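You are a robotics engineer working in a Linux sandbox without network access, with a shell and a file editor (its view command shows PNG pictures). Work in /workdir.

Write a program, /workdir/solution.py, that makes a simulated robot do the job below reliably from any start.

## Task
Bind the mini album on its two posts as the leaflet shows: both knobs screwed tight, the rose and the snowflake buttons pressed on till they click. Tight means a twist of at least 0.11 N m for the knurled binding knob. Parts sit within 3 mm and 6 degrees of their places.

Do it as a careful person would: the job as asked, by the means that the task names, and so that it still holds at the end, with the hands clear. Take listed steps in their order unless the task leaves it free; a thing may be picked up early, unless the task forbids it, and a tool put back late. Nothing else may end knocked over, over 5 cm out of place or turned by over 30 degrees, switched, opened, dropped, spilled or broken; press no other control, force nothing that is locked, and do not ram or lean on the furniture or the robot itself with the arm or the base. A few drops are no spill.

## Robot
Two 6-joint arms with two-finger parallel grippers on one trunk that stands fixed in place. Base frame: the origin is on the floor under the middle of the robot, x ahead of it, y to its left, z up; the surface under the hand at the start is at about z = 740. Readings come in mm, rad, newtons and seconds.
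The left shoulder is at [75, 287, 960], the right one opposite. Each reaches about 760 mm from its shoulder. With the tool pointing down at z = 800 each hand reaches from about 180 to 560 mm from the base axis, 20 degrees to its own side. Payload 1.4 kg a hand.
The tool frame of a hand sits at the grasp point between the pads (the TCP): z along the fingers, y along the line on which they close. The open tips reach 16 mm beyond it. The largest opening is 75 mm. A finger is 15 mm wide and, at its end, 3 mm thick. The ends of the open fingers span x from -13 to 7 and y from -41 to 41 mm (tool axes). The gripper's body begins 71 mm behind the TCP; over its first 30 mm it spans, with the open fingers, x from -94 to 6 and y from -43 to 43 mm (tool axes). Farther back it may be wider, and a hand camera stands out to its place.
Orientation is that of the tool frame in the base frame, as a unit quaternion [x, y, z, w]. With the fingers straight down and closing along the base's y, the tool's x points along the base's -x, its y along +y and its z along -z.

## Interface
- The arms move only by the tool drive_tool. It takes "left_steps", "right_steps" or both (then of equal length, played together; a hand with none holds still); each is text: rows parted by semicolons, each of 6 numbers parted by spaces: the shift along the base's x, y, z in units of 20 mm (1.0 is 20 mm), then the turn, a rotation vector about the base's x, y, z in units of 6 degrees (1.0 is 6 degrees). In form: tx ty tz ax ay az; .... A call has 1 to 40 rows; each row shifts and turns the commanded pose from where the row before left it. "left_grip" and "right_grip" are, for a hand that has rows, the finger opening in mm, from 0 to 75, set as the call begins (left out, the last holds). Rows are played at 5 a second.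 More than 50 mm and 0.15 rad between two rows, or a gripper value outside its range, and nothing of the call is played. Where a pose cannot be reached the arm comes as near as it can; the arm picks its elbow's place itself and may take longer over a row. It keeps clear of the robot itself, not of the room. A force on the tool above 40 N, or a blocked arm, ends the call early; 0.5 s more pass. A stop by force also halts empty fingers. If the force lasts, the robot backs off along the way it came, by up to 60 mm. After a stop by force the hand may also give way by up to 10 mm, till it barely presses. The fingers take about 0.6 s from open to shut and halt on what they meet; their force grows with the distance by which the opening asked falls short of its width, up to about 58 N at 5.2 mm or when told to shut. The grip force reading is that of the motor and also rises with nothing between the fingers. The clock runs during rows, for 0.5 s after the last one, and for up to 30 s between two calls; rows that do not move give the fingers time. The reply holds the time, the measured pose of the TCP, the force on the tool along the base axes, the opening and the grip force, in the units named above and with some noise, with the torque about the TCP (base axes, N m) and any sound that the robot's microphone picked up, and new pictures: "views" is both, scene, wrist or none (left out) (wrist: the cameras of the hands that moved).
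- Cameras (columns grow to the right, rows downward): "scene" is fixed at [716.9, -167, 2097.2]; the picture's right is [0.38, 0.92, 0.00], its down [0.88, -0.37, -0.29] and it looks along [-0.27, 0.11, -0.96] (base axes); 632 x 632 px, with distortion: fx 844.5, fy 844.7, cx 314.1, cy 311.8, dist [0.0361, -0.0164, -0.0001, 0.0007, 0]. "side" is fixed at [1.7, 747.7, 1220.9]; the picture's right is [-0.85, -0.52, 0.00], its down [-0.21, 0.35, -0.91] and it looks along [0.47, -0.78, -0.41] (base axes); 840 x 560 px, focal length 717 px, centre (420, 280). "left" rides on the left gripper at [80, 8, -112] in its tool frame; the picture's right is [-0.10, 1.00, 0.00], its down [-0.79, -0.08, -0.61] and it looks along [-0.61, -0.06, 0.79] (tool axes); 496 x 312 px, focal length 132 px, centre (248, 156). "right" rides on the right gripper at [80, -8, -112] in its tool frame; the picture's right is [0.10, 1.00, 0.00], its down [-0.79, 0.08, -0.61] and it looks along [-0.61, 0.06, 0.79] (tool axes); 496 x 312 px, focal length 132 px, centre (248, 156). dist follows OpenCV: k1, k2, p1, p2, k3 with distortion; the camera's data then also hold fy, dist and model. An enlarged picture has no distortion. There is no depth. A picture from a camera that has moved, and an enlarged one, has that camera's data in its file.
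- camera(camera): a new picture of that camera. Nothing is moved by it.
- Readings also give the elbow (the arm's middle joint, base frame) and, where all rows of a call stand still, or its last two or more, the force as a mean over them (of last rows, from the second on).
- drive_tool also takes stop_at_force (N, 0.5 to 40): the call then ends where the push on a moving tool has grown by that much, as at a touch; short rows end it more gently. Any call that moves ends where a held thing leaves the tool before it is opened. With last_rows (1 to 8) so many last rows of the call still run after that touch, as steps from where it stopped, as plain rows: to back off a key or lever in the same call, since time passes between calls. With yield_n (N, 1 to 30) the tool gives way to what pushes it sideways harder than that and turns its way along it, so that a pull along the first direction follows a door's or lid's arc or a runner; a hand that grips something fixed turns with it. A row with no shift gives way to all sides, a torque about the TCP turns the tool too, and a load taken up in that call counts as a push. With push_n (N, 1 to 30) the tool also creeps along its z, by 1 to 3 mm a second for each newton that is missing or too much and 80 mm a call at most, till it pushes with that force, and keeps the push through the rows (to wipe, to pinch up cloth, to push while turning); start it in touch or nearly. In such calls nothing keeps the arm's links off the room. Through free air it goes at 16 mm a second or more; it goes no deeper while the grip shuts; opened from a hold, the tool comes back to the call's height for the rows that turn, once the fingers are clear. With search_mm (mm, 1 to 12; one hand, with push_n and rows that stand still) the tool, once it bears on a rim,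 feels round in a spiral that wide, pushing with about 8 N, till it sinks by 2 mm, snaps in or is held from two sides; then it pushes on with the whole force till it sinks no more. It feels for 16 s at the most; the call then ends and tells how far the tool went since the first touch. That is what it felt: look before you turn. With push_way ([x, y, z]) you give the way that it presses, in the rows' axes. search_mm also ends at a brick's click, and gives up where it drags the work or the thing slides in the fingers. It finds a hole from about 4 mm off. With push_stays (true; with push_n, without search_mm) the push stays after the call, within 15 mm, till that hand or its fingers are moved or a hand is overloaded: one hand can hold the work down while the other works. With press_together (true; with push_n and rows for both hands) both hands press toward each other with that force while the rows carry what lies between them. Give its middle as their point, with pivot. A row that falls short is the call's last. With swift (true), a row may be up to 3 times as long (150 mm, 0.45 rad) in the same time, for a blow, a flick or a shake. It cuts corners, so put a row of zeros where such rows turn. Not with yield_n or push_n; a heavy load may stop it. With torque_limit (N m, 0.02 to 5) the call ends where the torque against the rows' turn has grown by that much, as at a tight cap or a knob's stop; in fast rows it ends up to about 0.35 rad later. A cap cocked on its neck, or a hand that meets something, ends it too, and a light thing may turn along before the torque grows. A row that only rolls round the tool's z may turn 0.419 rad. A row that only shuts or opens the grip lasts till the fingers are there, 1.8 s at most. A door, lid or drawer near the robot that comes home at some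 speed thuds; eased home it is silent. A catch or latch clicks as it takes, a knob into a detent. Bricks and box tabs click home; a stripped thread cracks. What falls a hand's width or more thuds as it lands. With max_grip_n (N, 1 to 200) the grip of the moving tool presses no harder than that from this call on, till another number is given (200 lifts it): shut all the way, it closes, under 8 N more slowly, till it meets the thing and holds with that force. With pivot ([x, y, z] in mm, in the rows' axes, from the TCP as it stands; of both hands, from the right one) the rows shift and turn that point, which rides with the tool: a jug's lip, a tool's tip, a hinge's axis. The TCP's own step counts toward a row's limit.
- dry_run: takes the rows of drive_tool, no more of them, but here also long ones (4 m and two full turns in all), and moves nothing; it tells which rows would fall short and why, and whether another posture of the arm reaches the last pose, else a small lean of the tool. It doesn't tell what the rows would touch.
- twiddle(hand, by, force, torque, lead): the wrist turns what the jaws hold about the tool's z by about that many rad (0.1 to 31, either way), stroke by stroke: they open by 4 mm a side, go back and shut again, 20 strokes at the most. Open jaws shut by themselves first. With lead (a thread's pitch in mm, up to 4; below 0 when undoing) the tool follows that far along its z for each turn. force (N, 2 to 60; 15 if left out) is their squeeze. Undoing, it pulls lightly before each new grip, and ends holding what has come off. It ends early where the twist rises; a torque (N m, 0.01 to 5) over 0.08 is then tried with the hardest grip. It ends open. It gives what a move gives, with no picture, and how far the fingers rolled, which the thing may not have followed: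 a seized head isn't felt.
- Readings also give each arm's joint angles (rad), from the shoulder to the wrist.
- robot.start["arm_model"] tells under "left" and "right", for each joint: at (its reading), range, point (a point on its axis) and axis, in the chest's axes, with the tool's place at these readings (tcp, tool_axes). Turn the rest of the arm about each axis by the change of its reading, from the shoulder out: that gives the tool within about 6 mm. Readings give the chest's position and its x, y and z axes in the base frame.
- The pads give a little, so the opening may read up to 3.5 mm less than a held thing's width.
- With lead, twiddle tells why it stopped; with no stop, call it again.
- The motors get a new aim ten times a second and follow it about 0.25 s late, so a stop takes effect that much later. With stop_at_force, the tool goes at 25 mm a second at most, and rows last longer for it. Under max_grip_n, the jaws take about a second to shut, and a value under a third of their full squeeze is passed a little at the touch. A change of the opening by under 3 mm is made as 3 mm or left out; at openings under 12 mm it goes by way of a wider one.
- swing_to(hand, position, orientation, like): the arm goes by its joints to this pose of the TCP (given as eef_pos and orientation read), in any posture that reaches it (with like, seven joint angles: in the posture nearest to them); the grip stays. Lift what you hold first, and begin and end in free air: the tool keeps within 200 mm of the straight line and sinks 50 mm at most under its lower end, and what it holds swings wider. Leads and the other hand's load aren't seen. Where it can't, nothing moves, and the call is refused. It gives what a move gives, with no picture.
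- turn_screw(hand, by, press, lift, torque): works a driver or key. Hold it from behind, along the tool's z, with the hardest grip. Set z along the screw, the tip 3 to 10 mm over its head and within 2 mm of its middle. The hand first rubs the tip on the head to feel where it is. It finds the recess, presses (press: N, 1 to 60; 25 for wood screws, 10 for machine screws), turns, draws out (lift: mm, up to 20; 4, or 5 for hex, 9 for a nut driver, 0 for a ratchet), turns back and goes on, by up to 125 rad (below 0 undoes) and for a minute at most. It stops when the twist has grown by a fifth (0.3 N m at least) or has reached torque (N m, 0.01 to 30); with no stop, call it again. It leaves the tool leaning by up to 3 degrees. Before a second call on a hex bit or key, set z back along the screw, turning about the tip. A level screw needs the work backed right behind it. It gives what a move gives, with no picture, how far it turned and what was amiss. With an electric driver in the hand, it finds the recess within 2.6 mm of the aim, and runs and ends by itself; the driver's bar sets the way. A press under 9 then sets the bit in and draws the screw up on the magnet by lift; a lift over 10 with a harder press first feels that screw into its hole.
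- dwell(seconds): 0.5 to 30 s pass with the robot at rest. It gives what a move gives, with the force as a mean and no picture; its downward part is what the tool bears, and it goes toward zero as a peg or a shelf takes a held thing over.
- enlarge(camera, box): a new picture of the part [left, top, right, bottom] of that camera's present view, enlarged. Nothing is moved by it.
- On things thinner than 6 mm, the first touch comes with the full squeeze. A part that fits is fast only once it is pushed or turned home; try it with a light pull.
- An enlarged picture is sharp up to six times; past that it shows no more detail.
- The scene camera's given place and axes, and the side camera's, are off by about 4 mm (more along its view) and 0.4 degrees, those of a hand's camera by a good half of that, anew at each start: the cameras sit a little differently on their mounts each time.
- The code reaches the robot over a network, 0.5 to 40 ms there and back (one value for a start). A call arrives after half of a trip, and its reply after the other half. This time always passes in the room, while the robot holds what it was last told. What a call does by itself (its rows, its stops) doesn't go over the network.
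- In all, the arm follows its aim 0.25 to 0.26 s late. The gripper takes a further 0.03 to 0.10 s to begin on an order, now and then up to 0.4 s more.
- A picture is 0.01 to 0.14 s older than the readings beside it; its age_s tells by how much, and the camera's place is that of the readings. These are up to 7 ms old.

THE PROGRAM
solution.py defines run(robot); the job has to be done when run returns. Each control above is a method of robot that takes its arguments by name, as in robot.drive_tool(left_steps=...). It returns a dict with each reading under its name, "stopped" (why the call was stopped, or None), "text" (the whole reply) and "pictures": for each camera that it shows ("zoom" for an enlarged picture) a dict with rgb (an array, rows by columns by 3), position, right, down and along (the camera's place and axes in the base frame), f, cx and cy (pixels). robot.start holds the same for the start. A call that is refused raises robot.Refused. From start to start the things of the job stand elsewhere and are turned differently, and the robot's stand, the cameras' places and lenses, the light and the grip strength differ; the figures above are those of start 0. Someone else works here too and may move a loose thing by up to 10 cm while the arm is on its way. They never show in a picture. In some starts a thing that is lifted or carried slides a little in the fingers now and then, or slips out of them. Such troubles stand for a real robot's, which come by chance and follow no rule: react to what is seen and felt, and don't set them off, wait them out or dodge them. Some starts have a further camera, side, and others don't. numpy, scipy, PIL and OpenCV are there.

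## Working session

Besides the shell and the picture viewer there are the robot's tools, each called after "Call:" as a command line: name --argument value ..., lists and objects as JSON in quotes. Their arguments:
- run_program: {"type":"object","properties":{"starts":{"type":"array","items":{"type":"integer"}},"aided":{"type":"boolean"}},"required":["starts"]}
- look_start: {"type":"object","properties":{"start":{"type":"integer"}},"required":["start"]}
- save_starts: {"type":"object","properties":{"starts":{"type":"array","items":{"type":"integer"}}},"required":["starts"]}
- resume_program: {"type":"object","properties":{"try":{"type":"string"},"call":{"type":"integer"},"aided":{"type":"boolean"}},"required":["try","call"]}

Start 0 reads:
t: 0.0
left_eef_pos: [263.6, 81.4, 1008.0]
left_orientation: [0.006, 1.0, 0.002, 0.007]
left_force: [0.7, 0.1, -0.3]
left_moment: [0.04, -0.01, -0.01]
left_width: 75.0
left_grasp_force: 0.1
left_joint angles: [0.73, 0.223, 0.0, 1.461, 1.45, 1.585, 0.717]
left_elbow: [119.0, 247.0, 1217.0]
right_eef_pos: [336.4, -203.3, 964.5]
right_orientation: [-0.001, 1.0, 0.003, -0.004]
right_force: [0.5, -0.6, 0.5]
right_moment: [0.02, 0.01, -0.02]
right_width: 75.0
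right_grasp_force: 0.1
right_joint angles: [0.29, 0.246, 0.0, 1.611, 1.292, 1.564, 0.288]
right_elbow: [140.8, -276.0, 1216.0]
chest position: [-0.0, 0.0, 960.1]
chest axes: [[1.0, -0.0002, 0.0], [0.0002, 1.0, 0.0], [0.0, 0.0, 1.0]]
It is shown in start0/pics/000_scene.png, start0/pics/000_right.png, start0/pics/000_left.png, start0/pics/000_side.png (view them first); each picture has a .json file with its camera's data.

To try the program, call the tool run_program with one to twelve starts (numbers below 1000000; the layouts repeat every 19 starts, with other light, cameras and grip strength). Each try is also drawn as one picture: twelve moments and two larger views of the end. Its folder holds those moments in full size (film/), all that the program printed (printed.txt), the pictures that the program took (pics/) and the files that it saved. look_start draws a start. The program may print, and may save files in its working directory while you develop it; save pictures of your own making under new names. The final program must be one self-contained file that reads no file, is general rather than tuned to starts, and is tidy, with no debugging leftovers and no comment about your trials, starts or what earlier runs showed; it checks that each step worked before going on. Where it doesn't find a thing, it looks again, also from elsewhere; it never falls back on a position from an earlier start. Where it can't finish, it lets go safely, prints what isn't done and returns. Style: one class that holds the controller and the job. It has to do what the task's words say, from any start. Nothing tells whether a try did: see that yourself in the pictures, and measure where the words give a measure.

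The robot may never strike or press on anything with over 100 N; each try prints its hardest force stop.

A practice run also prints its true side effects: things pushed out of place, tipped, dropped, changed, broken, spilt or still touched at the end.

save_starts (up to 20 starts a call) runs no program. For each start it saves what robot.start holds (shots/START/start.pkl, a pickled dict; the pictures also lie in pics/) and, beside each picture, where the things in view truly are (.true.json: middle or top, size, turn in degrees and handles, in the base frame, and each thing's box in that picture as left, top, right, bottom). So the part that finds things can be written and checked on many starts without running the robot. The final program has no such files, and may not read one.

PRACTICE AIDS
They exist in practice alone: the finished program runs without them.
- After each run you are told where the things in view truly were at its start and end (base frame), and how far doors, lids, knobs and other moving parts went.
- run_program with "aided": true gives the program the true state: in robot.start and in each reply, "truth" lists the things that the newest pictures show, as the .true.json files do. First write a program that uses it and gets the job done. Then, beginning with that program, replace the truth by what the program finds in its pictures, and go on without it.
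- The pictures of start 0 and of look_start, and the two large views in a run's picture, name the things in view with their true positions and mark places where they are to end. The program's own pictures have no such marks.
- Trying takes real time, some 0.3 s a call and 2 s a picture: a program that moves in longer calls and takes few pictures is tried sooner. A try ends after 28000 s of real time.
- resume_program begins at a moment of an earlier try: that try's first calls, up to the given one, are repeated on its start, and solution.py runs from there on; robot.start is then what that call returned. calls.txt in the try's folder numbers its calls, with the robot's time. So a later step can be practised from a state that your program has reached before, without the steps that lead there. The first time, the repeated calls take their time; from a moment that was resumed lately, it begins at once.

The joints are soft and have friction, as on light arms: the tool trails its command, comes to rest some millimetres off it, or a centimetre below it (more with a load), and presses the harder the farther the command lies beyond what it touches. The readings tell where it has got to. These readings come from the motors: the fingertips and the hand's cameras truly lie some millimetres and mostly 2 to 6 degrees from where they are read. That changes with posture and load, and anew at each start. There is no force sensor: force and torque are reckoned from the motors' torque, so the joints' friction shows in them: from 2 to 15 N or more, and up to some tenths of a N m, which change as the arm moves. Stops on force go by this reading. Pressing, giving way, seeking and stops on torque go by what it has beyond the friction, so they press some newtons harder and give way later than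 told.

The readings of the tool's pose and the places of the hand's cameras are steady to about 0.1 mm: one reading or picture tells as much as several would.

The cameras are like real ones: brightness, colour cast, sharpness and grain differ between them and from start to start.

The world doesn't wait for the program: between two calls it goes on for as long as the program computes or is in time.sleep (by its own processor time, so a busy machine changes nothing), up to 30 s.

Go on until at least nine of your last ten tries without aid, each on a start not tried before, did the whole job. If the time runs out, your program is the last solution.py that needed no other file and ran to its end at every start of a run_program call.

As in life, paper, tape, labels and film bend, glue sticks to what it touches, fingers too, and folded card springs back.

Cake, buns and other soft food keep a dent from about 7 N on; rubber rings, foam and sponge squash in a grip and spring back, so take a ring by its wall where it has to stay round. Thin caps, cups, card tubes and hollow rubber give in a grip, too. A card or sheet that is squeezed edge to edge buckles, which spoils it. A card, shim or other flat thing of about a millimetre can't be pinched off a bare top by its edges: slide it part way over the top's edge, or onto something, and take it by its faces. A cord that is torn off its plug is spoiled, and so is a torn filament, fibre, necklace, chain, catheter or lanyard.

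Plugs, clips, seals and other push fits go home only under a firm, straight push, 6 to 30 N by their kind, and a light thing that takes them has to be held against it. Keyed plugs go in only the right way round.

```bash
cd /workdir; ls -laR . | head -50; cat start0/pics/*.json; nproc; free -g; python3 -V; python3 -c "import cv2, scipy, numpy; print(cv2.__version__, scipy.__version__, numpy.__version__)"
```

```text
.:
total 16
drwxr-xr-x  4 agent agent 4096 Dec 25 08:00 .
drwxr-xr-x 22 root  root  4096 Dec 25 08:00 ..
drwxr-xr-x  2 agent agent 4096 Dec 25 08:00 pics
drwxr-xr-x  3 agent agent 4096 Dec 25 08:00 start0

./pics:
total 8
drwxr-xr-x 2 agent agent 4096 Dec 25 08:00 .
drwxr-xr-x 4 agent agent 4096 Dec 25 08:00 ..

./start0:
total 12
drwxr-xr-x 3 agent agent 4096 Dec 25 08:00 .
drwxr-xr-x 4 agent agent 4096 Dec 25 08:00 ..
drwxr-xr-x 2 agent agent 4096 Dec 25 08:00 pics

./start0/pics:
total 1796
drwxr-xr-x 2 agent agent   4096 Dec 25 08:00 .
drwxr-xr-x 3 agent agent   4096 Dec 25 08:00 ..
-rw-r--r-- 1 agent agent    196 Jan  1  1970 000_left.json
-rw-r--r-- 1 agent agent 264331 Jan  1  1970 000_left.png
-rw-r--r-- 1 agent agent    195 Jan  1  1970 000_right.json
-rw-r--r-- 1 agent agent 216092 Jan  1  1970 000_right.png
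-rw-r--r-- 1 agent agent    274 Jan  1  1970 000_scene.json
-rw-r--r-- 1 agent agent 591834 Jan  1  1970 000_scene.png
-rw-r--r-- 1 agent agent    194 Jan  1  1970 000_side.json
-rw-r--r-- 1 agent agent 734915 Jan  1  1970 000_side.png
{"position": [183.2, 89.3, 1119.5], "right": [0.1105, 0.9939, 0.0057], "down": [0.7765, -0.0899, 0.6236], "along": [0.6203, -0.0645, -0.7817], "f": 132.2, "cx": 248.0, "cy": 156.0, "age_s": 0.018}{"position": [257.3, -212.8, 1078.2], "right": [-0.0996, 0.995, 0.0044], "down": [0.7911, 0.0764, 0.607], "along": [0.6035, 0.0639, -0.7947], "f": 132.2, "cx": 248.0, "cy": 156.0, "age_s": 0.028}{"position": [716.9, -167.0, 2097.2], "right": [0.3837, 0.9235, 0.0], "down": [0.8842, -0.3674, -0.2884], "along": [-0.2663, 0.1106, -0.9575], "f": 844.5, "cx": 314.1, "cy": 311.8, "fy": 844.7, "dist": [0.0361, -0.0164, -0.0001, 0.0007, 0], "model": "radial", "age_s": 0.07}{"position": [1.7, 747.7, 1220.9], "right": [-0.855, -0.5186, 0.0], "down": [-0.2143, 0.3532, -0.9107], "along": [0.4723, -0.7786, -0.4131], "f": 717.4, "cx": 420.0, "cy": 280.0, "age_s": 0.073}2
               total        used        free      shared  buff/cache   available
Mem:               3           0           3           0           0           3
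Swap:              0           0           0
Python 3.13.15
4.12.0 1.16.1 2.3.5
```

View /workdir/start0/pics/000_scene.png

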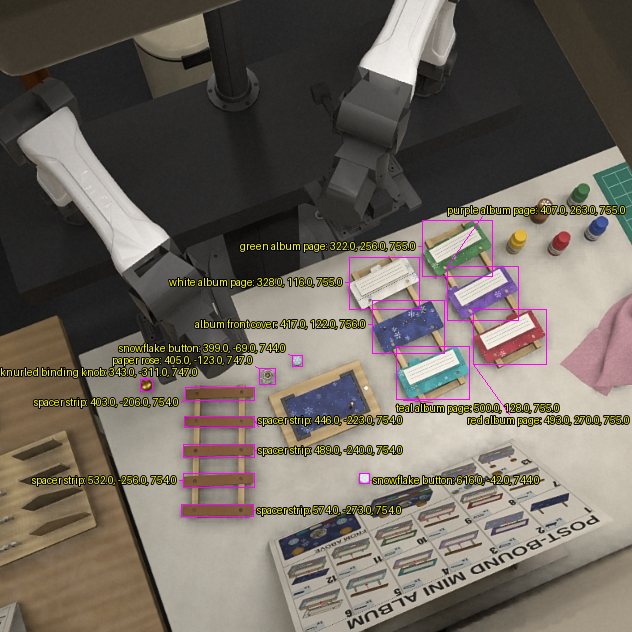

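View /workdir/start0/pics/000_right.png

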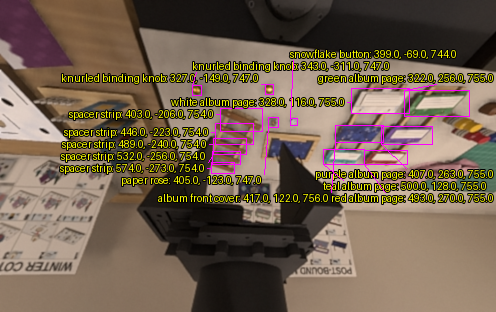

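View /workdir/start0/pics/000_left.png

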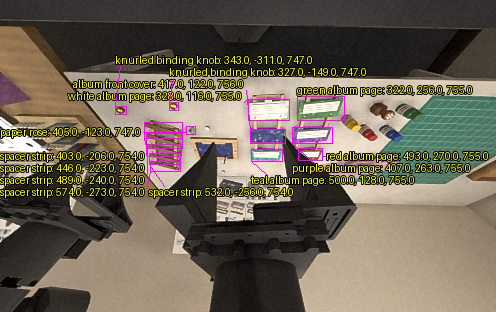

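View /workdir/start0/pics/000_side.png

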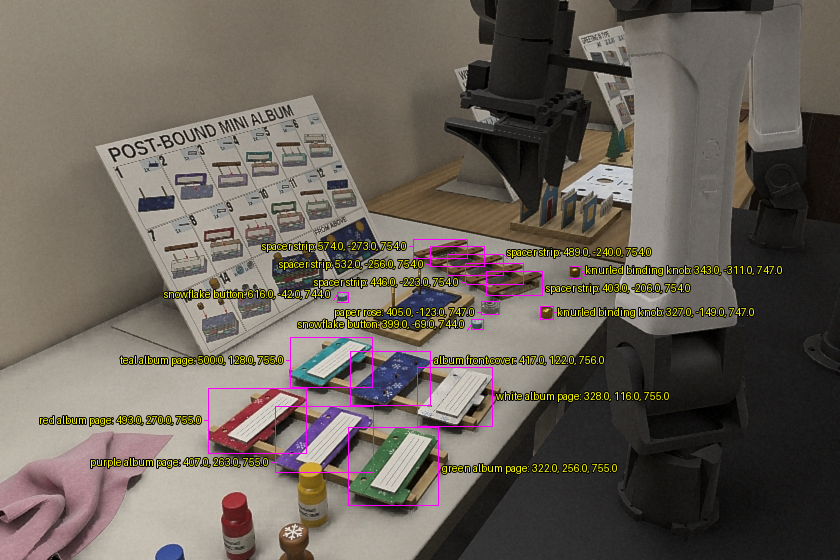

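Call:
save_starts --starts '[0,1,2,3,4,5,6,7,8,9,10,11,12,13,14,15,16,17,18]'

```text
shots/0: start.pkl, pics/000_scene.true.json, pics/000_right.true.json, pics/000_left.true.json, pics/000_side.true.json
shots/1: start.pkl, pics/000_scene.true.json, pics/000_right.true.json, pics/000_left.true.json, pics/000_side.true.json
shots/2: start.pkl, pics/000_scene.true.json, pics/000_right.true.json, pics/000_left.true.json, pics/000_side.true.json
shots/3: start.pkl, pics/000_scene.true.json, pics/000_right.true.json, pics/000_left.true.json, pics/000_side.true.json
shots/4: start.pkl, pics/000_scene.true.json, pics/000_right.true.json, pics/000_left.true.json, pics/000_side.true.json
shots/5: start.pkl, pics/000_scene.true.json, pics/000_right.true.json, pics/000_left.true.json, pics/000_side.true.json
shots/6: start.pkl, pics/000_scene.true.json, pics/000_right.true.json, pics/000_left.true.json, pics/000_side.true.json
shots/7: start.pkl, pics/000_scene.true.json, pics/000_right.true.json, pics/000_left.true.json, pics/000_side.true.json
shots/8: start.pkl, pics/000_scene.true.json, pics/000_right.true.json, pics/000_left.true.json, pics/000_side.true.json
shots/9: start.pkl, pics/000_scene.true.json, pics/000_right.true.json, pics/000_left.true.json, pics/000_side.true.json
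shots/10: start.pkl, pics/000_scene.true.json, pics/000_right.true.json, pics/000_left.true.json, pics/000_side.true.json
shots/11: start.pkl, pics/000_scene.true.json, pics/000_right.true.json, pics/000_left.true.json, pics/000_side.true.json
shots/12: start.pkl, pics/000_scene.true.json, pics/000_right.true.json, pics/000_left.true.json, pics/000_side.true.json
shots/13: start.pkl, pics/000_scene.true.json, pics/000_right.true.json, pics/000_left.true.json, pics/000_side.true.json
shots/14: start.pkl, pics/000_scene.true.json, pics/000_right.true.json, pics/000_left.true.json, pics/000_side.true.json
shots/15: start.pkl, pics/000_scene.true.json, pics/000_right.true.json, pics/000_left.true.json, pics/000_side.true.json
shots/16: start.pkl, pics/000_scene.true.json, pics/000_right.true.json, pics/000_left.true.json, pics/000_side.true.json
shots/17: start.pkl, pics/000_scene.true.json, pics/000_right.true.json, pics/000_left.true.json, pics/000_side.true.json
shots/18: start.pkl, pics/000_scene.true.json, pics/000_right.true.json, pics/000_left.true.json, pics/000_side.true.json
```

```bash
cd /workdir; ls -R shots/0; cat shots/0/pics/000_scene.true.json; echo; python3 -c "
import pickle
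s=pickle.load(open('shots/0/start.pkl','rb'))
for k,v in s.items():
    if k=='pictures':
        for c,p in v.items(): print(c,{a:(b if a!='rgb' else b.shape) for a,b in p.items()})
    else: print(k,':',v)
"
```

```text
shots/0:
pics
start.pkl

shots/0/pics:
000_left.json
000_left.png
000_left.true.json
000_right.json
000_right.png
000_right.true.json
000_scene.json
000_scene.png
000_scene.true.json
000_side.json
000_side.png
000_side.true.json
{"time_s": 0.0, "things": [{"name": "purple album page", "centre": [407.0, 263.0, 755.0], "size": [110.0, 57.0, 6.0], "yaw": -84.0, "tilt": 0, "foot_top_z": [752.0, 758.0], "box": [447, 266, 518, 320]}, {"name": "spacer strip", "centre": [403.0, -206.0, 754.0], "size": [110.0, 16.0, 4.0], "yaw": -110.0, "tilt": 0, "foot_top_z": [752.0, 756.0], "box": [185, 387, 254, 400]}, {"name": "teal album page", "centre": [500.0, 128.0, 755.0], "size": [110.0, 57.0, 6.0], "yaw": -89.0, "tilt": 0, "foot_top_z": [752.0, 758.0], "box": [396, 346, 469, 399]}, {"name": "spacer strip", "centre": [446.0, -223.0, 754.0], "size": [110.0, 16.0, 4.0], "yaw": -113.0, "tilt": 0, "foot_top_z": [752.0, 756.0], "box": [184, 416, 254, 427]}, {"name": "white album page", "centre": [328.0, 116.0, 755.0], "size": [110.0, 57.0, 6.0], "yaw": -85.0, "tilt": 0, "foot_top_z": [752.0, 758.0], "box": [349, 257, 419, 309]}, {"name": "spacer strip", "centre": [489.0, -240.0, 754.0], "size": [110.0, 16.0, 4.0], "yaw": -111.0, "tilt": 0, "foot_top_z": [752.0, 756.0], "box": [183, 444, 254, 457]}, {"name": "red album page", "centre": [493.0, 270.0, 755.0], "size": [110.0, 57.0, 6.0], "yaw": -87.0, "tilt": 0, "foot_top_z": [752.0, 758.0], "box": [473, 309, 546, 364]}, {"name": "spacer strip", "centre": [532.0, -256.0, 754.0], "size": [110.0, 16.0, 4.0], "yaw": -109.0, "tilt":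 0, "foot_top_z": [752.0, 756.0], "box": [183, 473, 254, 487]}, {"name": "green album page", "centre": [322.0, 256.0, 755.0], "size": [110.0, 57.0, 6.0], "yaw": -83.0, "tilt": 0, "foot_top_z": [752.0, 758.0], "box": [422, 220, 492, 276]}, {"name": "spacer strip", "centre": [574.0, -273.0, 754.0], "size": [110.0, 16.0, 4.0], "yaw": -112.0, "tilt": 0, "foot_top_z": [752.0, 756.0], "box": [181, 504, 253, 516]}, {"name": "album front cover", "centre": [417.0, 122.0, 756.0], "size": [110.0, 50.0, 7.0], "yaw": -88.0, "tilt": 0, "foot_top_z": [752.0, 759.0], "box": [372, 300, 444, 353]}, {"name": "knurled binding knob", "centre": [327.0, -149.0, 747.0], "size": [18.0, 18.0, 14.0], "yaw": -83.0, "tilt": 0, "foot_top_z": [740.0, 753.0]}, {"name": "knurled binding knob", "centre": [343.0, -311.0, 747.0], "size": [18.0, 18.0, 14.0], "yaw": -51.0, "tilt": 0, "foot_top_z": [740.0, 753.0], "box": [140, 379, 152, 391]}, {"name": "paper rose", "centre": [405.0, -123.0, 747.0], "size": [25.0, 25.0, 13.0], "yaw": -93.0, "tilt": 0, "foot_top_z": [740.0, 753.0], "box": [259, 368, 275, 384]}, {"name": "snowflake button", "centre": [616.0, -42.0, 744.0], "size": [16.0, 16.0, 8.0], "yaw": -57.0, "tilt": 0, "foot_top_z": [740.0, 748.0], "box": [359, 473, 369, 483]}, {"name": "snowflake button", "centre": [399.0, -69.0, 744.0], "size": [16.0, 16.0, 8.0], "yaw": -17.0, "tilt": 0, "foot_top_z": [740.0, 748.0], "box": [292, 355, 302, 366]}]}
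stopped : None
text : t: 0.0
left_eef_pos: [263.6, 81.4, 1008.0]
left_orientation: [0.006, 1.0, 0.002, 0.007]
left_force: [0.7, 0.1, -0.3]
left_moment: [0.04, -0.01, -0.01]
left_width: 75.0
left_grasp_force: 0.1
left_joint angles: [0.73, 0.223, 0.0, 1.461, 1.45, 1.585, 0.717]
left_elbow: [119.0, 247.0, 1217.0]
right_eef_pos: [336.4, -203.3, 964.5]
right_orientation: [-0.001, 1.0, 0.003, -0.004]
right_force: [0.5, -0.6, 0.5]
right_moment: [0.02, 0.01, -0.02]
right_width: 75.0
right_grasp_force: 0.1
right_joint angles: [0.29, 0.246, 0.0, 1.611, 1.292, 1.564, 0.288]
right_elbow: [140.8, -276.0, 1216.0]
chest position: [-0.0, 0.0, 960.1]
chest axes: [[1.0, -0.0002, 0.0], [0.0002, 1.0, 0.0], [0.0, 0.0, 1.0]]
t : 0.0
left_eef_pos : [263.6, 81.4, 1008.0]
left_orientation : [0.006, 1.0, 0.002, 0.007]
left_force : [0.7, 0.1, -0.3]
left_moment : [0.04, -0.01, -0.01]
left_width : 75.0
left_grasp_force : 0.1
left_joint angles : [0.73, 0.223, 0.0, 1.461, 1.45, 1.585, 0.717]
left_elbow : [119.0, 247.0, 1217.0]
right_eef_pos : [336.4, -203.3, 964.5]
right_orientation : [-0.001, 1.0, 0.003, -0.004]
right_force : [0.5, -0.6, 0.5]
right_moment : [0.02, 0.01, -0.02]
right_width : 75.0
right_grasp_force : 0.1
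right_joint angles : [0.29, 0.246, 0.0, 1.611, 1.292, 1.564, 0.288]
right_elbow : [140.8, -276.0, 1216.0]
chest position : [-0.0, 0.0, 960.1]
chest axes : [[1.0, -0.0002, 0.0], [0.0002, 1.0, 0.0], [0.0, 0.0, 1.0]]
scene {'position': array([ 716.9, -167. , 2097.2]), 'right': array([0.3837, 0.9235, 0.    ]), 'down': array([ 0.8842, -0.3674, -0.2884]), 'along': array([-0.2663,  0.1106, -0.9575]), 'f': 844.5, 'cx': 314.1, 'cy': 311.8, 'fy': 844.7, 'dist': array([ 0.0361, -0.0164, -0.0001,  0.0007,  0.    ]), 'model': 'radial', 'age_s': 0.07, 'rgb': (632, 632, 3)}
right {'position': array([ 257.3, -212.8, 1078.2]), 'right': array([-0.0996,  0.995 ,  0.0044]), 'down': array([0.7911, 0.0764, 0.607 ]), 'along': array([ 0.6035,  0.0639, -0.7947]), 'f': 132.2, 'cx': 248.0, 'cy': 156.0, 'age_s': 0.028, 'rgb': (312, 496, 3)}
left {'position': array([ 183.2,   89.3, 1119.5]), 'right': array([0.1105, 0.9939, 0.0057]), 'down': array([ 0.7765, -0.0899,  0.6236]), 'along': array([ 0.6203, -0.0645, -0.7817]), 'f': 132.2, 'cx': 248.0, 'cy': 156.0, 'age_s': 0.018, 'rgb': (312, 496, 3)}
side {'position': array([   1.7,  747.7, 1220.9]), 'right': array([-0.855 , -0.5186,  0.    ]), 'down': array([-0.2143,  0.3532, -0.9107]), 'along': array([ 0.4723, -0.7786, -0.4131]), 'f': 717.4, 'cx': 420.0, 'cy': 280.0, 'age_s': 0.073, 'rgb': (560, 840, 3)}
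arm_model : {'left': {'at': [0.73042, 0.22393, 0.0, 1.46102, 1.45002, 1.58441, 0.71785], 'range': [[-2.58309, 3.01942], [-1.53589, 2.05949], [0.0, 0.0], [0.03491, 3.05433], [-1.53589, 1.53589], [0.03491, 3.10669], [-2.05949, 2.05949]], 'point': [[60.0, 300.0, -40.9], [74.9, 286.6, 0.0], [74.9, 286.6, 0.0], [118.6, 247.5, 257.4], [305.0, 80.6, 289.1], [334.8, 53.9, 215.3], [305.8, 80.5, 179.8]], 'axis': [[0.0, 0.0, -1.0], [0.6671, 0.7449, 0.0], [0.0, 0.0, 0.0], [0.6671, 0.7449, 0.0], [0.6671, 0.7449, 0.0], [0.7449, -0.6671, 0.0065], [-0.0139, -0.0058, 0.9999]], 'slides': [False, False, False, False, False, False, False], 'tcp': [263.7, 81.8, 48.2], 'tool_axes': [[-0.9998, 0.0124, -0.0138], [0.0123, 0.9999, 0.0059], [0.0139, 0.0058, -0.9999]]}, 'right': {'at': [0.29025, 0.24609, 0.0, 1.61024, 1.29119, 1.56312, 0.28746], 'range': [[-2.58309, 3.01942], [-1.53589, 2.05949], [0.0, 0.0], [0.03491, 3.05433], [-1.53589, 1.53589], [0.03491, 3.10669], [-2.05949, 2.05949]], 'point': [[60.0, -300.0, -40.9], [79.2, -294.3, 0.0], [79.2, -294.3, 0.0], [140.8, -275.9, 256.0], [382.2, -203.8, 244.6], [419.7, -192.6, 170.4], [381.5, -203.7, 135.3]], 'axis': [[0.0, 0.0, 1.0], [-0.2861, 0.9582, 0.0], [0.0, 0.0, 0.0], [-0.2861, 0.9582, 0.0], [-0.2861, 0.9582, 0.0], [-0.9582, -0.2861, 0.006], [-0.0079, 0.0056, -1.0]], 'slides': [False, False, False, False, False, False, False], 'tcp': [336.5, -203.1, 4.7], 'tool_axes': [[-1.0, -0.0027, 0.0079], [-0.0026, 1.0, 0.0056], [-0.0079, 0.0056, -1.0]]}}
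```

View /workdir/shots/0/pics/000_scene.png

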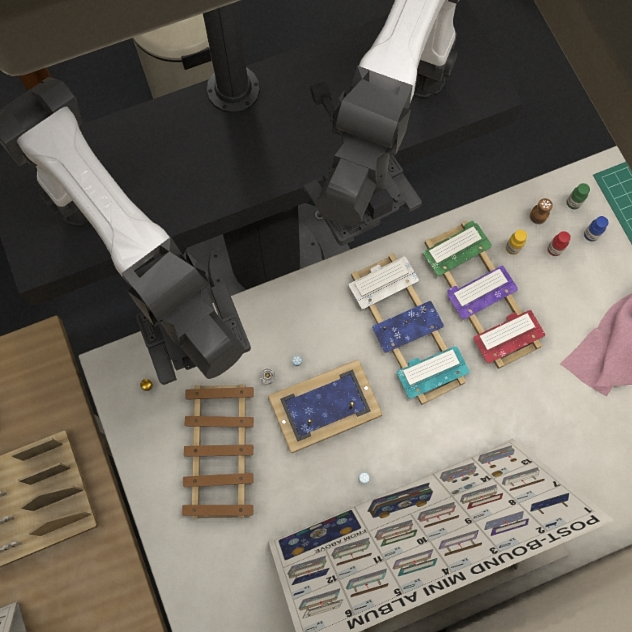

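```bash
cd /workdir; mkdir -p tmp; python3 -c "
from PIL import Image
import os
for k,rng in enumerate([range(1,7),range(7,13),range(13,19)]):
    M=Image.new('RGB',(632*3,632*2))
    for i,s in enumerate(rng):
        im=Image.open(f'shots/{s}/pics/000_scene.png'); print(s,im.size,os.path.exists(f'shots/{s}/pics/000_side.png'))
        M.paste(im,((i%3)*632,(i//3)*632))
    M.save(f'tmp/m{k}.png')
"
```

```text
1 (632, 632) True
2 (632, 632) True
3 (632, 632) True
4 (632, 632) True
5 (632, 632) True
6 (632, 632) True
7 (632, 632) True
8 (632, 632) True
9 (632, 632) True
10 (632, 632) True
11 (632, 632) True
12 (632, 632) True
13 (632, 632) True
14 (632, 632) True
15 (632, 632) True
16 (632, 632) True
17 (632, 632) True
18 (632, 632) True
```

View /workdir/tmp/m0.png

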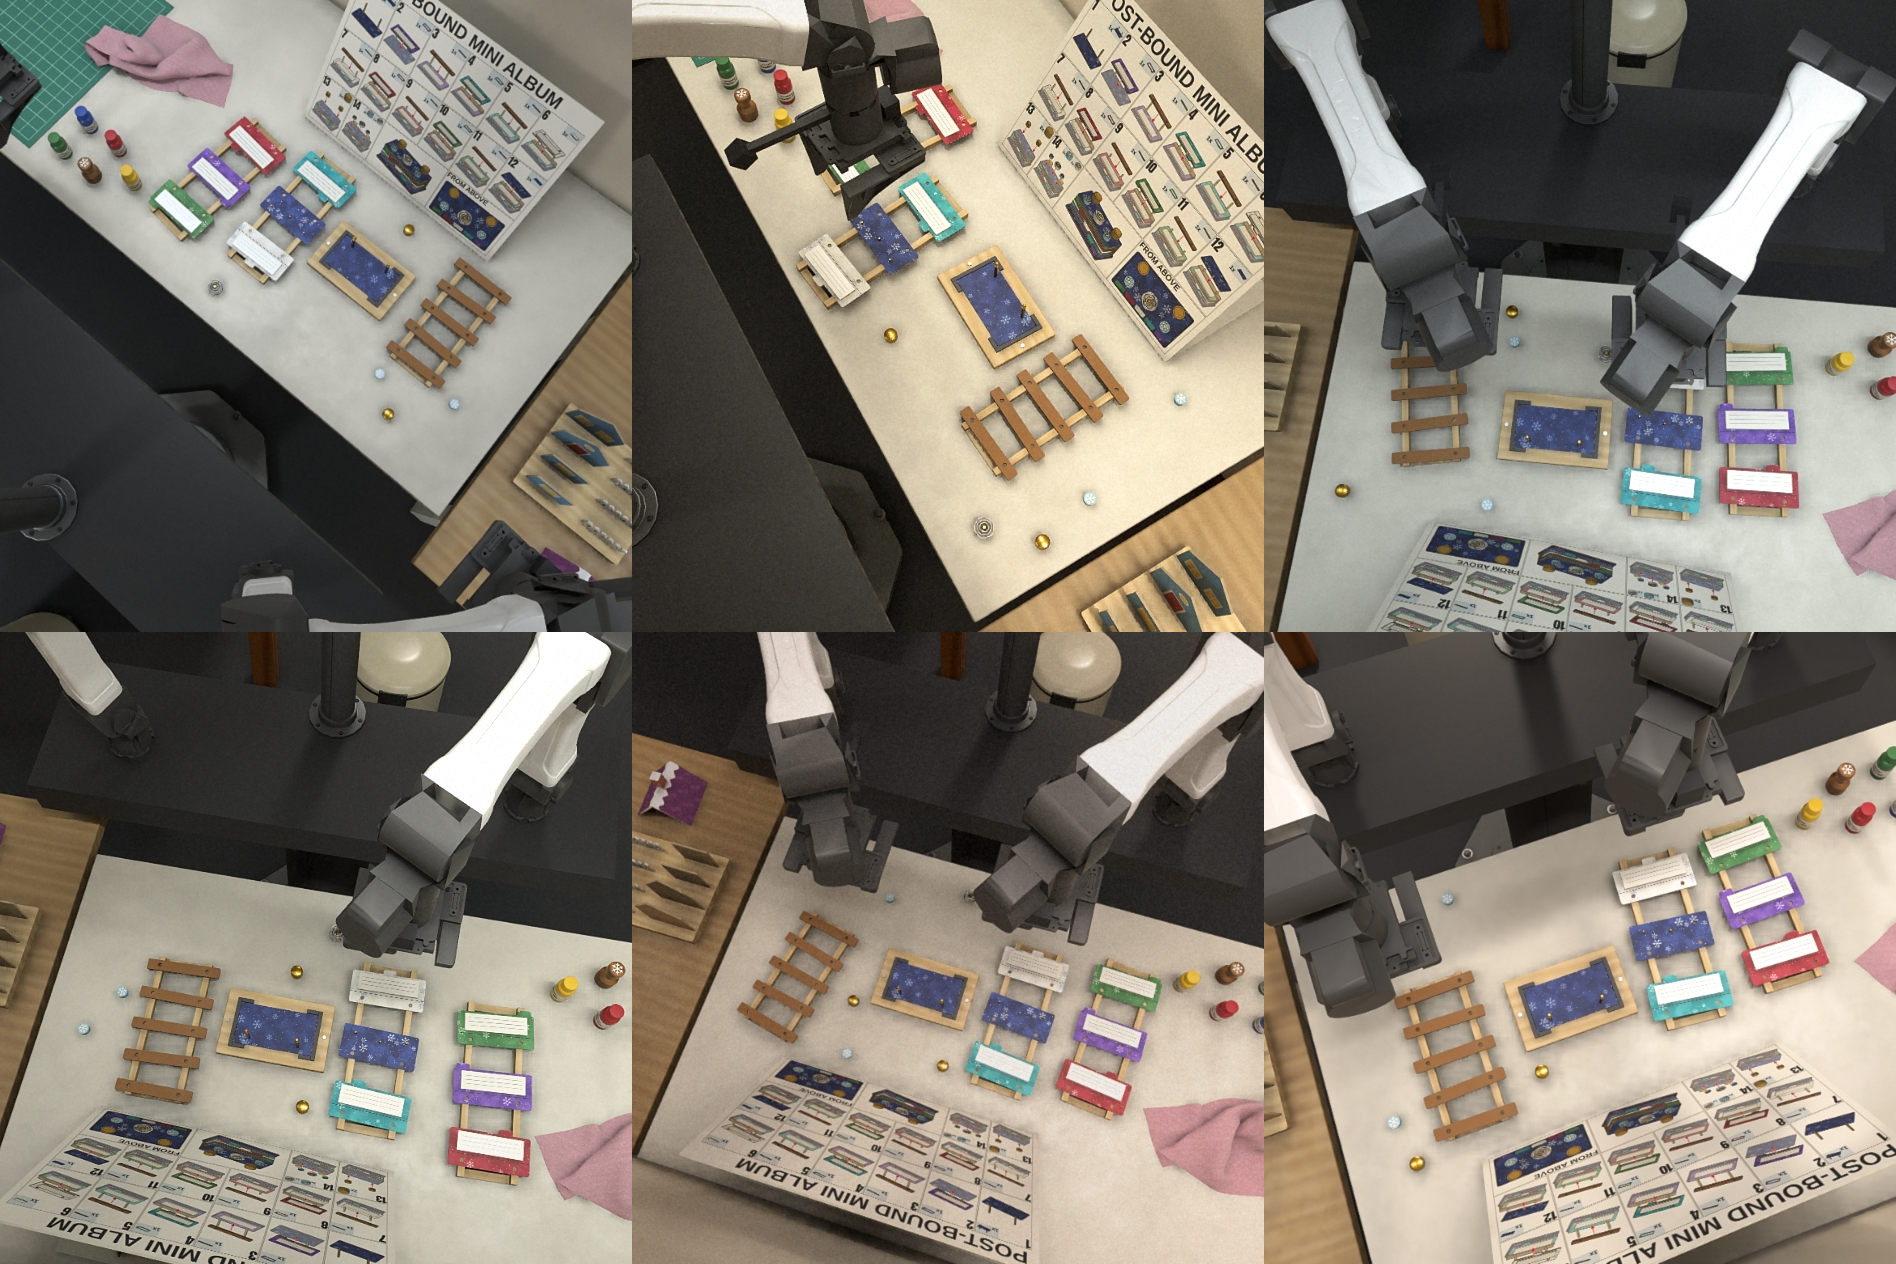

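View /workdir/tmp/m1.png

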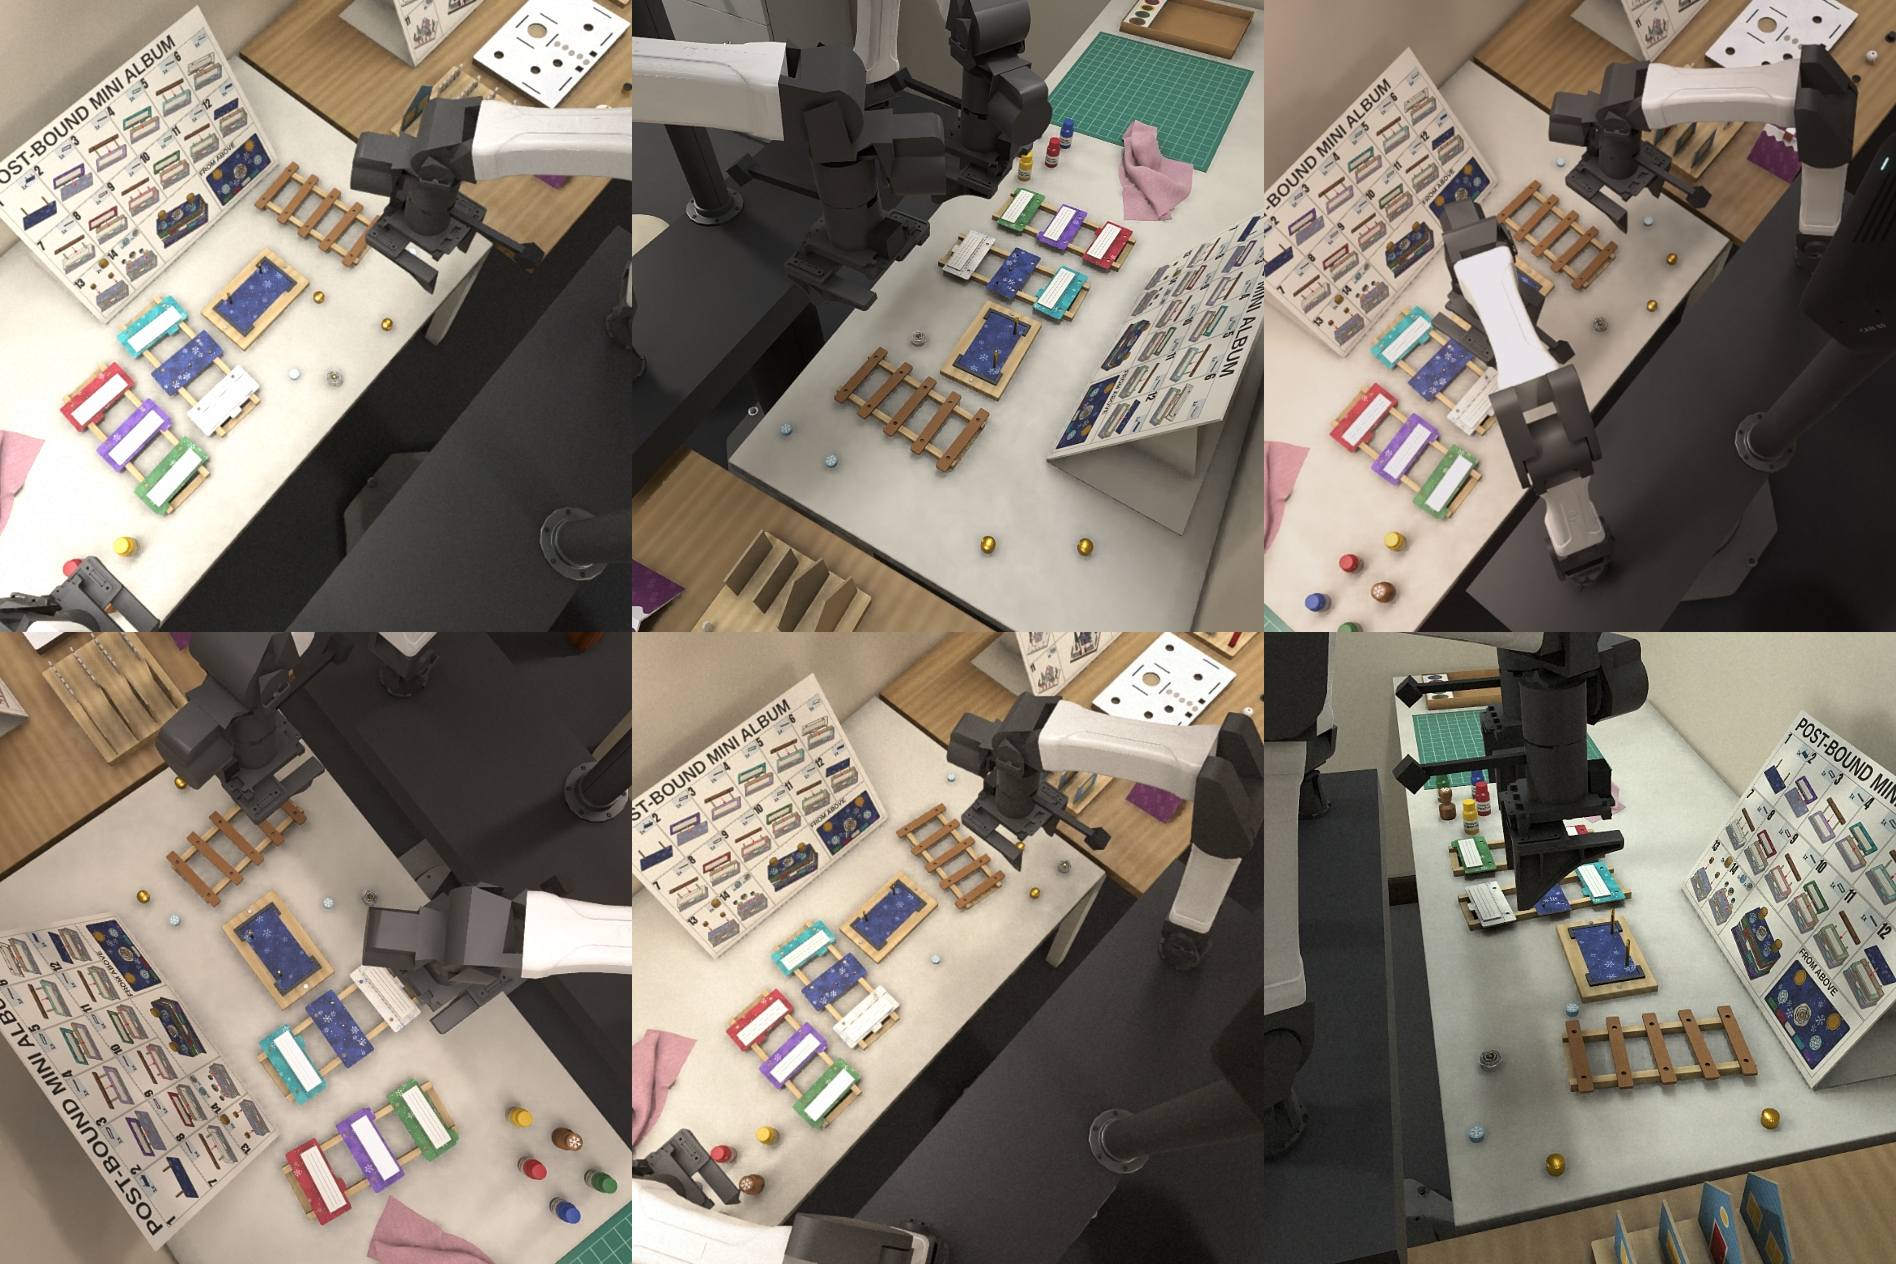

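```bash
cd /workdir; python3 -c "
import json,glob,pickle
import numpy as np
for s in range(19):
    T={}
    for f in glob.glob(f'shots/{s}/pics/*.true.json'):
        for t in json.load(open(f))['things']:
            T[(t['name'],tuple(t['centre']))]=t
    st=pickle.load(open(f'shots/{s}/start.pkl','rb'))
    print(s,'L',st['left_eef_pos'],'R',st['right_eef_pos'],'cam',st['pictures']['scene']['position'],st['pictures']['scene']['f'],'side',st['pictures']['side']['position'], st['chest position'])
    print('   ',' '.join(f\"{k[0].split()[0][:5]}({int(k[1][0])},{int(k[1][1])},{int(k[1][2])},{int(t['yaw'])})\" for k,t in sorted(T.items())))
"
```

```text
0 L [263.6, 81.4, 1008.0] R [336.4, -203.3, 964.5] cam [ 716.9 -167.  2097.2] 844.5 side [   1.7  747.7 1220.9] [-0.0, 0.0, 960.1]
    album(417,122,756,-88) green(322,256,755,-83) knurl(327,-149,747,-83) knurl(343,-311,747,-51) paper(405,-123,747,-93) purpl(407,263,755,-84) red(493,270,755,-87) snowf(399,-69,744,-17) snowf(616,-42,744,-57) space(403,-206,754,-110) space(446,-223,754,-113) space(489,-240,754,-111) space(532,-256,754,-109) space(574,-273,754,-112) teal(500,128,755,-89) white(328,116,755,-85)
1 L [294.1, 415.4, 962.5] R [218.8, -499.2, 1011.9] cam [ 217.4 -259.8 1832.3] 668.6 side [ 166.4 -942.1 1117.4] [0.1, -0.1, 960.0]
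    album(536,47,756,-92) green(419,201,755,-93) knurl(374,-291,747,-24) knurl(645,-123,747,35) paper(354,64,747,139) purpl(504,192,755,-94) red(590,183,755,-97) snowf(417,-240,744,-58) snowf(455,-363,744,87) space(465,-275,754,-89) space(511,-275,754,-92) space(557,-275,754,-90) space(603,-275,754,-88) space(649,-275,754,-91) teal(619,47,755,-93) white(447,47,755,-89)
2 L [341.2, 196.4, 965.1] R [266.5, -457.9, 1013.6] cam [ 198.4 -322.2 1808.4] 824.6 side [ -18.4  827.2 1060.3] [-0.0, 0.1, 960.1]
    album(398,214,756,-85) green(405,359,755,-86) knurl(337,78,747,76) knurl(371,-261,747,156) paper(316,-210,747,98) purpl(491,361,755,-87) red(577,363,755,-90) snowf(452,-245,744,10) snowf(631,-195,744,-98) space(375,-120,754,-85) space(421,-117,754,-88) space(467,-114,754,-86) space(513,-111,754,-84) space(559,-108,754,-87) teal(480,225,755,-86) white(310,203,755,-82)
3 L [316.4, 105.9, 964.9] R [306.0, -131.4, 965.3] cam [ 583.8   39.2 1777.1] 701.7 side [  25.1 -780.1 1223.6] [0.2, 0.1, 960.0]
    album(422,151,756,-92) green(316,280,755,-84) knurl(263,-90,747,63) knurl(549,-297,747,147) paper(317,59,747,142) purpl(402,284,755,-85) red(488,288,755,-88) snowf(310,-81,744,43) snowf(550,-91,744,-45) space(309,-213,754,-79) space(354,-204,754,-82) space(400,-196,754,-80) space(445,-188,754,-78) space(490,-179,754,-81) teal(505,152,755,-93) white(333,150,755,-89)
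4 L [303.3, 142.2, 965.2] R [266.1, -461.7, 963.7] cam [ 684.    99.1 1775.3] 722.4 side [  -2.1  806.8 1071.6] [-0.1, 0.1, 960.1]
    album(436,147,756,-92) green(377,310,755,-85) knurl(343,8,747,-14) knurl(539,54,747,52) paper(270,58,747,148) purpl(463,313,755,-86) red(549,317,755,-89) snowf(421,-243,744,-31) snowf(485,-283,744,119) space(371,-160,754,-88) space(417,-159,754,-91) space(463,-158,754,-89) space(509,-158,754,-87) space(555,-157,754,-90) teal(519,147,755,-93) white(347,147,755,-89)
5 L [309.0, 123.9, 1004.8] R [303.5, -138.8, 964.8] cam [ 647.8   95.7 1750.4] 617.5 side [ 201.2  845.5 1191.2] [-0.1, 0.2, 960.0]
    album(439,155,756,-94) green(336,312,755,-92) knurl(490,-112,747,-59) knurl(549,60,747,-22) paper(256,21,747,32) purpl(421,304,755,-93) red(507,297,755,-96) snowf(299,-113,744,-14) snowf(574,-93,744,-79) space(386,-193,754,-101) space(431,-202,754,-104) space(476,-212,754,-102) space(521,-222,754,-100) space(566,-232,754,-103) teal(522,152,755,-95) white(350,158,755,-91)
6 L [269.8, 50.9, 1003.2] R [316.1, -291.3, 964.8] cam [ 622.4 -161.7 1741.3] 746.8 side [  93.2 -871.4 1065.9] [0.2, -0.2, 960.1]
    album(403,54,756,-97) green(308,194,755,-89) knurl(517,-174,747,95) knurl(572,-362,747,71) paper(267,-302,747,18) purpl(394,191,755,-90) red(480,189,755,-93) snowf(244,-221,744,-42) snowf(513,-376,744,-93) space(365,-275,754,-89) space(411,-275,754,-92) space(457,-275,754,-90) space(503,-275,754,-88) space(549,-275,754,-91) teal(485,47,755,-98) white(314,62,755,-94)
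7 L [272.3, 456.3, 963.6] R [299.1, -148.6, 965.0] cam [ 174.5  247.6 1801.6] 685.6 side [  87.6 -745.6 1111.6] [0.1, -0.0, 960.0]
    album(539,150,756,-96) green(429,288,755,-89) knurl(342,-112,747,-44) knurl(458,-75,747,-177) paper(348,13,747,-111) purpl(515,284,755,-90) red(601,281,755,-93) snowf(394,-240,744,173) snowf(400,50,744,124) space(468,-201,754,-84) space(514,-196,754,-87) space(559,-192,754,-85) space(605,-188,754,-83) space(651,-183,754,-86) teal(621,144,755,-97) white(450,156,755,-93)
8 L [308.7, 130.6, 965.2] R [302.6, -131.5, 1010.5] cam [ 645.5 -487.9 1548.5] 626.2 side [ 108.3 -717.9 1181.2] [-0.1, 0.0, 960.1]
    album(400,199,756,-92) green(341,350,755,-90) knurl(566,-229,747,-152) knurl(674,-172,747,-158) paper(326,4,747,-54) purpl(427,346,755,-91) red(513,342,755,-94) snowf(244,-224,744,105) snowf(328,-233,744,-159) space(289,-100,754,-95) space(335,-105,754,-98) space(381,-110,754,-96) space(427,-114,754,-94) space(472,-119,754,-97) teal(483,199,755,-93) white(311,200,755,-89)
9 L [310.6, 129.0, 965.2] R [302.9, -140.9, 965.4] cam [   8.6  377.8 2096.2] 844.5 side [  17.7  860.4 1248.9] [-0.1, -0.1, 959.9]
    album(438,200,756,-93) green(306,334,755,-85) knurl(232,-110,747,-58) knurl(257,-202,747,94) paper(281,-28,747,-133) purpl(392,336,755,-86) red(478,339,755,-89) snowf(335,-236,744,60) snowf(532,-232,744,169) space(354,-105,754,-92) space(400,-108,754,-95) space(446,-110,754,-93) space(492,-113,754,-91) space(538,-116,754,-94) teal(520,198,755,-94) white(348,201,755,-90)
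10 L [268.5, 58.8, 965.6] R [304.9, -249.0, 994.0] cam [ 489.5   65.2 1771.1] 682.2 side [ 110.5 -883.7 1115.3] [-0.1, 0.0, 959.9]
    album(434,47,756,-92) green(415,223,755,-94) knurl(401,-413,747,-155) knurl(554,-295,747,103) paper(274,-86,747,-66) purpl(500,212,755,-95) red(585,201,755,-98) snowf(331,-117,744,-87) snowf(536,-237,744,-83) space(293,-296,754,-81) space(339,-290,754,-84) space(385,-283,754,-82) space(430,-277,754,-80) space(476,-270,754,-83) teal(516,48,755,-93) white(344,46,755,-89)
11 L [281.9, 441.3, 963.4] R [322.8, -226.9, 964.9] cam [  94.7  217.3 1829.3] 645.0 side [ -37.6 -808.2 1136.3] [0.0, 0.0, 960.0]
    album(467,100,756,-96) green(336,240,755,-89) knurl(319,-272,747,147) knurl(403,-327,747,64) paper(315,-352,747,8) purpl(422,237,755,-90) red(508,234,755,-93) snowf(367,-52,744,0) snowf(606,-356,744,14) space(397,-206,754,-99) space(442,-214,754,-102) space(488,-223,754,-100) space(533,-231,754,-98) space(578,-239,754,-101) teal(550,94,755,-97) white(378,107,755,-93)
12 L [320.6, 92.6, 966.5] R [309.8, -125.0, 965.3] cam [ 228.3 -732.6 1345.6] 713.8 side [ 515.4  825.7 1196. ] [-0.1, -0.0, 960.0]
    album(388,158,756,-86) green(296,297,755,-87) knurl(303,-312,747,104) knurl(532,-309,747,146) paper(260,-158,747,143) purpl(382,297,755,-88) red(468,298,755,-91) snowf(232,-255,744,172) snowf(370,-96,744,69) space(358,-182,754,-95) space(404,-186,754,-98) space(450,-191,754,-96) space(495,-195,754,-94) space(541,-200,754,-97) teal(470,167,755,-87) white(299,148,755,-83)
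13 L [258.2, 472.5, 1008.1] R [300.5, -145.1, 965.0] cam [ 216.7  250.4 1759.3] 621.1 side [ 3.0000e-01 -1.0044e+03  1.1990e+03] [0.2, 0.1, 959.9]
    album(482,214,756,-87) green(368,342,755,-84) knurl(379,4,747,-52) knurl(458,-241,747,-46) paper(578,1,747,176) purpl(454,347,755,-85) red(540,353,755,-88) snowf(311,-195,744,122) snowf(352,-133,744,-171) space(415,-125,754,-89) space(461,-125,754,-92) space(507,-125,754,-90) space(553,-125,754,-88) space(599,-125,754,-91) teal(564,221,755,-88) white(393,206,755,-84)
14 L [289.9, 425.2, 997.1] R [312.0, -241.9, 1009.6] cam [1.6000e+00 1.9730e+02 2.0897e+03] 844.5 side [  83.5 -806.  1123.8] [-0.1, -0.3, 960.1]
    album(436,47,756,-92) green(475,182,755,-82) knurl(516,-157,747,22) knurl(563,-137,747,-156) paper(329,-390,747,115) purpl(561,190,755,-83) red(646,198,755,-86) snowf(336,-192,744,76) snowf(539,-369,744,114) space(365,-275,754,-89) space(411,-275,754,-92) space(457,-275,754,-90) space(503,-275,754,-88) space(549,-275,754,-91) teal(519,47,755,-93) white(347,47,755,-89)
15 L [304.1, 141.4, 965.3] R [274.8, -443.1, 961.2] cam [  74.   280.9 2132.7] 832.0 side [ -17.1  776.  1216.4] [0.1, 0.0, 959.9]
    album(486,197,756,-92) green(395,329,755,-78) knurl(302,-146,747,-131) knurl(364,-121,747,171) paper(376,33,747,23) purpl(480,342,755,-79) red(565,355,755,-82) snowf(282,-90,744,61) snowf(345,-221,744,-73) space(417,-113,754,-94) space(463,-118,754,-97) space(508,-122,754,-95) space(554,-126,754,-93) space(600,-130,754,-96) teal(569,197,755,-93) white(397,197,755,-89)
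16 L [320.3, 101.7, 965.2] R [330.9, -214.8, 965.2] cam [ 643.2   74.5 1714.6] 613.1 side [ 132.8 -795.5 1145.3] [0.0, -0.0, 960.0]
    album(429,106,756,-90) green(329,234,755,-83) knurl(293,-80,747,-100) knurl(543,-75,747,45) paper(301,-17,747,25) purpl(415,241,755,-84) red(501,248,755,-87) snowf(280,-216,744,-42) snowf(500,-328,744,-104) space(339,-232,754,-86) space(385,-229,754,-89) space(431,-227,754,-87) space(477,-224,754,-85) space(523,-222,754,-88) teal(511,109,755,-91) white(339,103,755,-87)
17 L [298.3, 151.5, 965.3] R [282.7, -433.4, 986.9] cam [ 656.6 -509.2 1699.6] 675.8 side [ 141.9  919.8 1107.2] [0.1, -0.2, 960.1]
    album(476,205,756,-88) green(452,360,755,-86) knurl(295,-154,747,35) knurl(473,-252,747,-40) paper(317,98,747,139) purpl(538,361,755,-87) red(624,363,755,-90) snowf(389,82,744,-61) snowf(576,-5,744,66) space(381,-117,754,-91) space(427,-119,754,-94) space(473,-120,754,-92) space(519,-121,754,-90) space(565,-123,754,-93) teal(559,210,755,-89) white(387,199,755,-85)
18 L [318.0, 105.7, 986.1] R [312.9, -106.2, 965.1] cam [ 691.  -156.4 1736.4] 617.3 side [  24.5 -695.9 1252.6] [-0.1, 0.1, 960.2]
    album(409,150,756,-84) green(284,315,755,-86) knurl(486,-254,747,49) knurl(671,-237,747,-50) paper(395,-294,747,-42) purpl(370,316,755,-87) red(456,318,755,-90) snowf(263,-86,744,-56) snowf(522,5,744,81) space(371,-172,754,-82) space(416,-166,754,-85) space(462,-161,754,-83) space(508,-155,754,-81) space(553,-149,754,-84) teal(491,162,755,-85) white(320,137,755,-81)
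```

```bash
cd /workdir; cat > solution.py <<'EOF'
import numpy as np, time
def proj(p,P):
    d=np.array(P,float)-p['position']
    return p['cx']+p['f']*(d@p['right'])/(d@p['along']), p['cy']+p['f']*(d@p['down'])/(d@p['along'])
def run(robot):
    print([a for a in dir(robot) if not a.startswith('_')])
    s=robot.start
    r=robot.camera(camera='scene'); print(r['text'])
    for cam,boxes in (('side',[[90,90,400,360],[100,140,240,235],[200,120,340,215],[140,200,280,295],[240,180,380,275],[180,260,320,355],[260,200,400,300],[360,265,500,358],[280,330,420,423],[380,340,520,433],[400,230,560,337]]),('scene',[[265,345,385,465],[360,285,460,385],[245,345,315,395],[175,375,280,480],[275,500,380,605],[340,245,445,350]])):
        for b in boxes:
            r=robot.enlarge(camera=cam,box=b)
            p=r['pictures']['zoom']
            print(cam,b,p['rgb'].shape,{k:v for k,v in p.items() if k!='rgb'})
    print(r['text'], r.keys())
EOF
```

```text
(no output)
```

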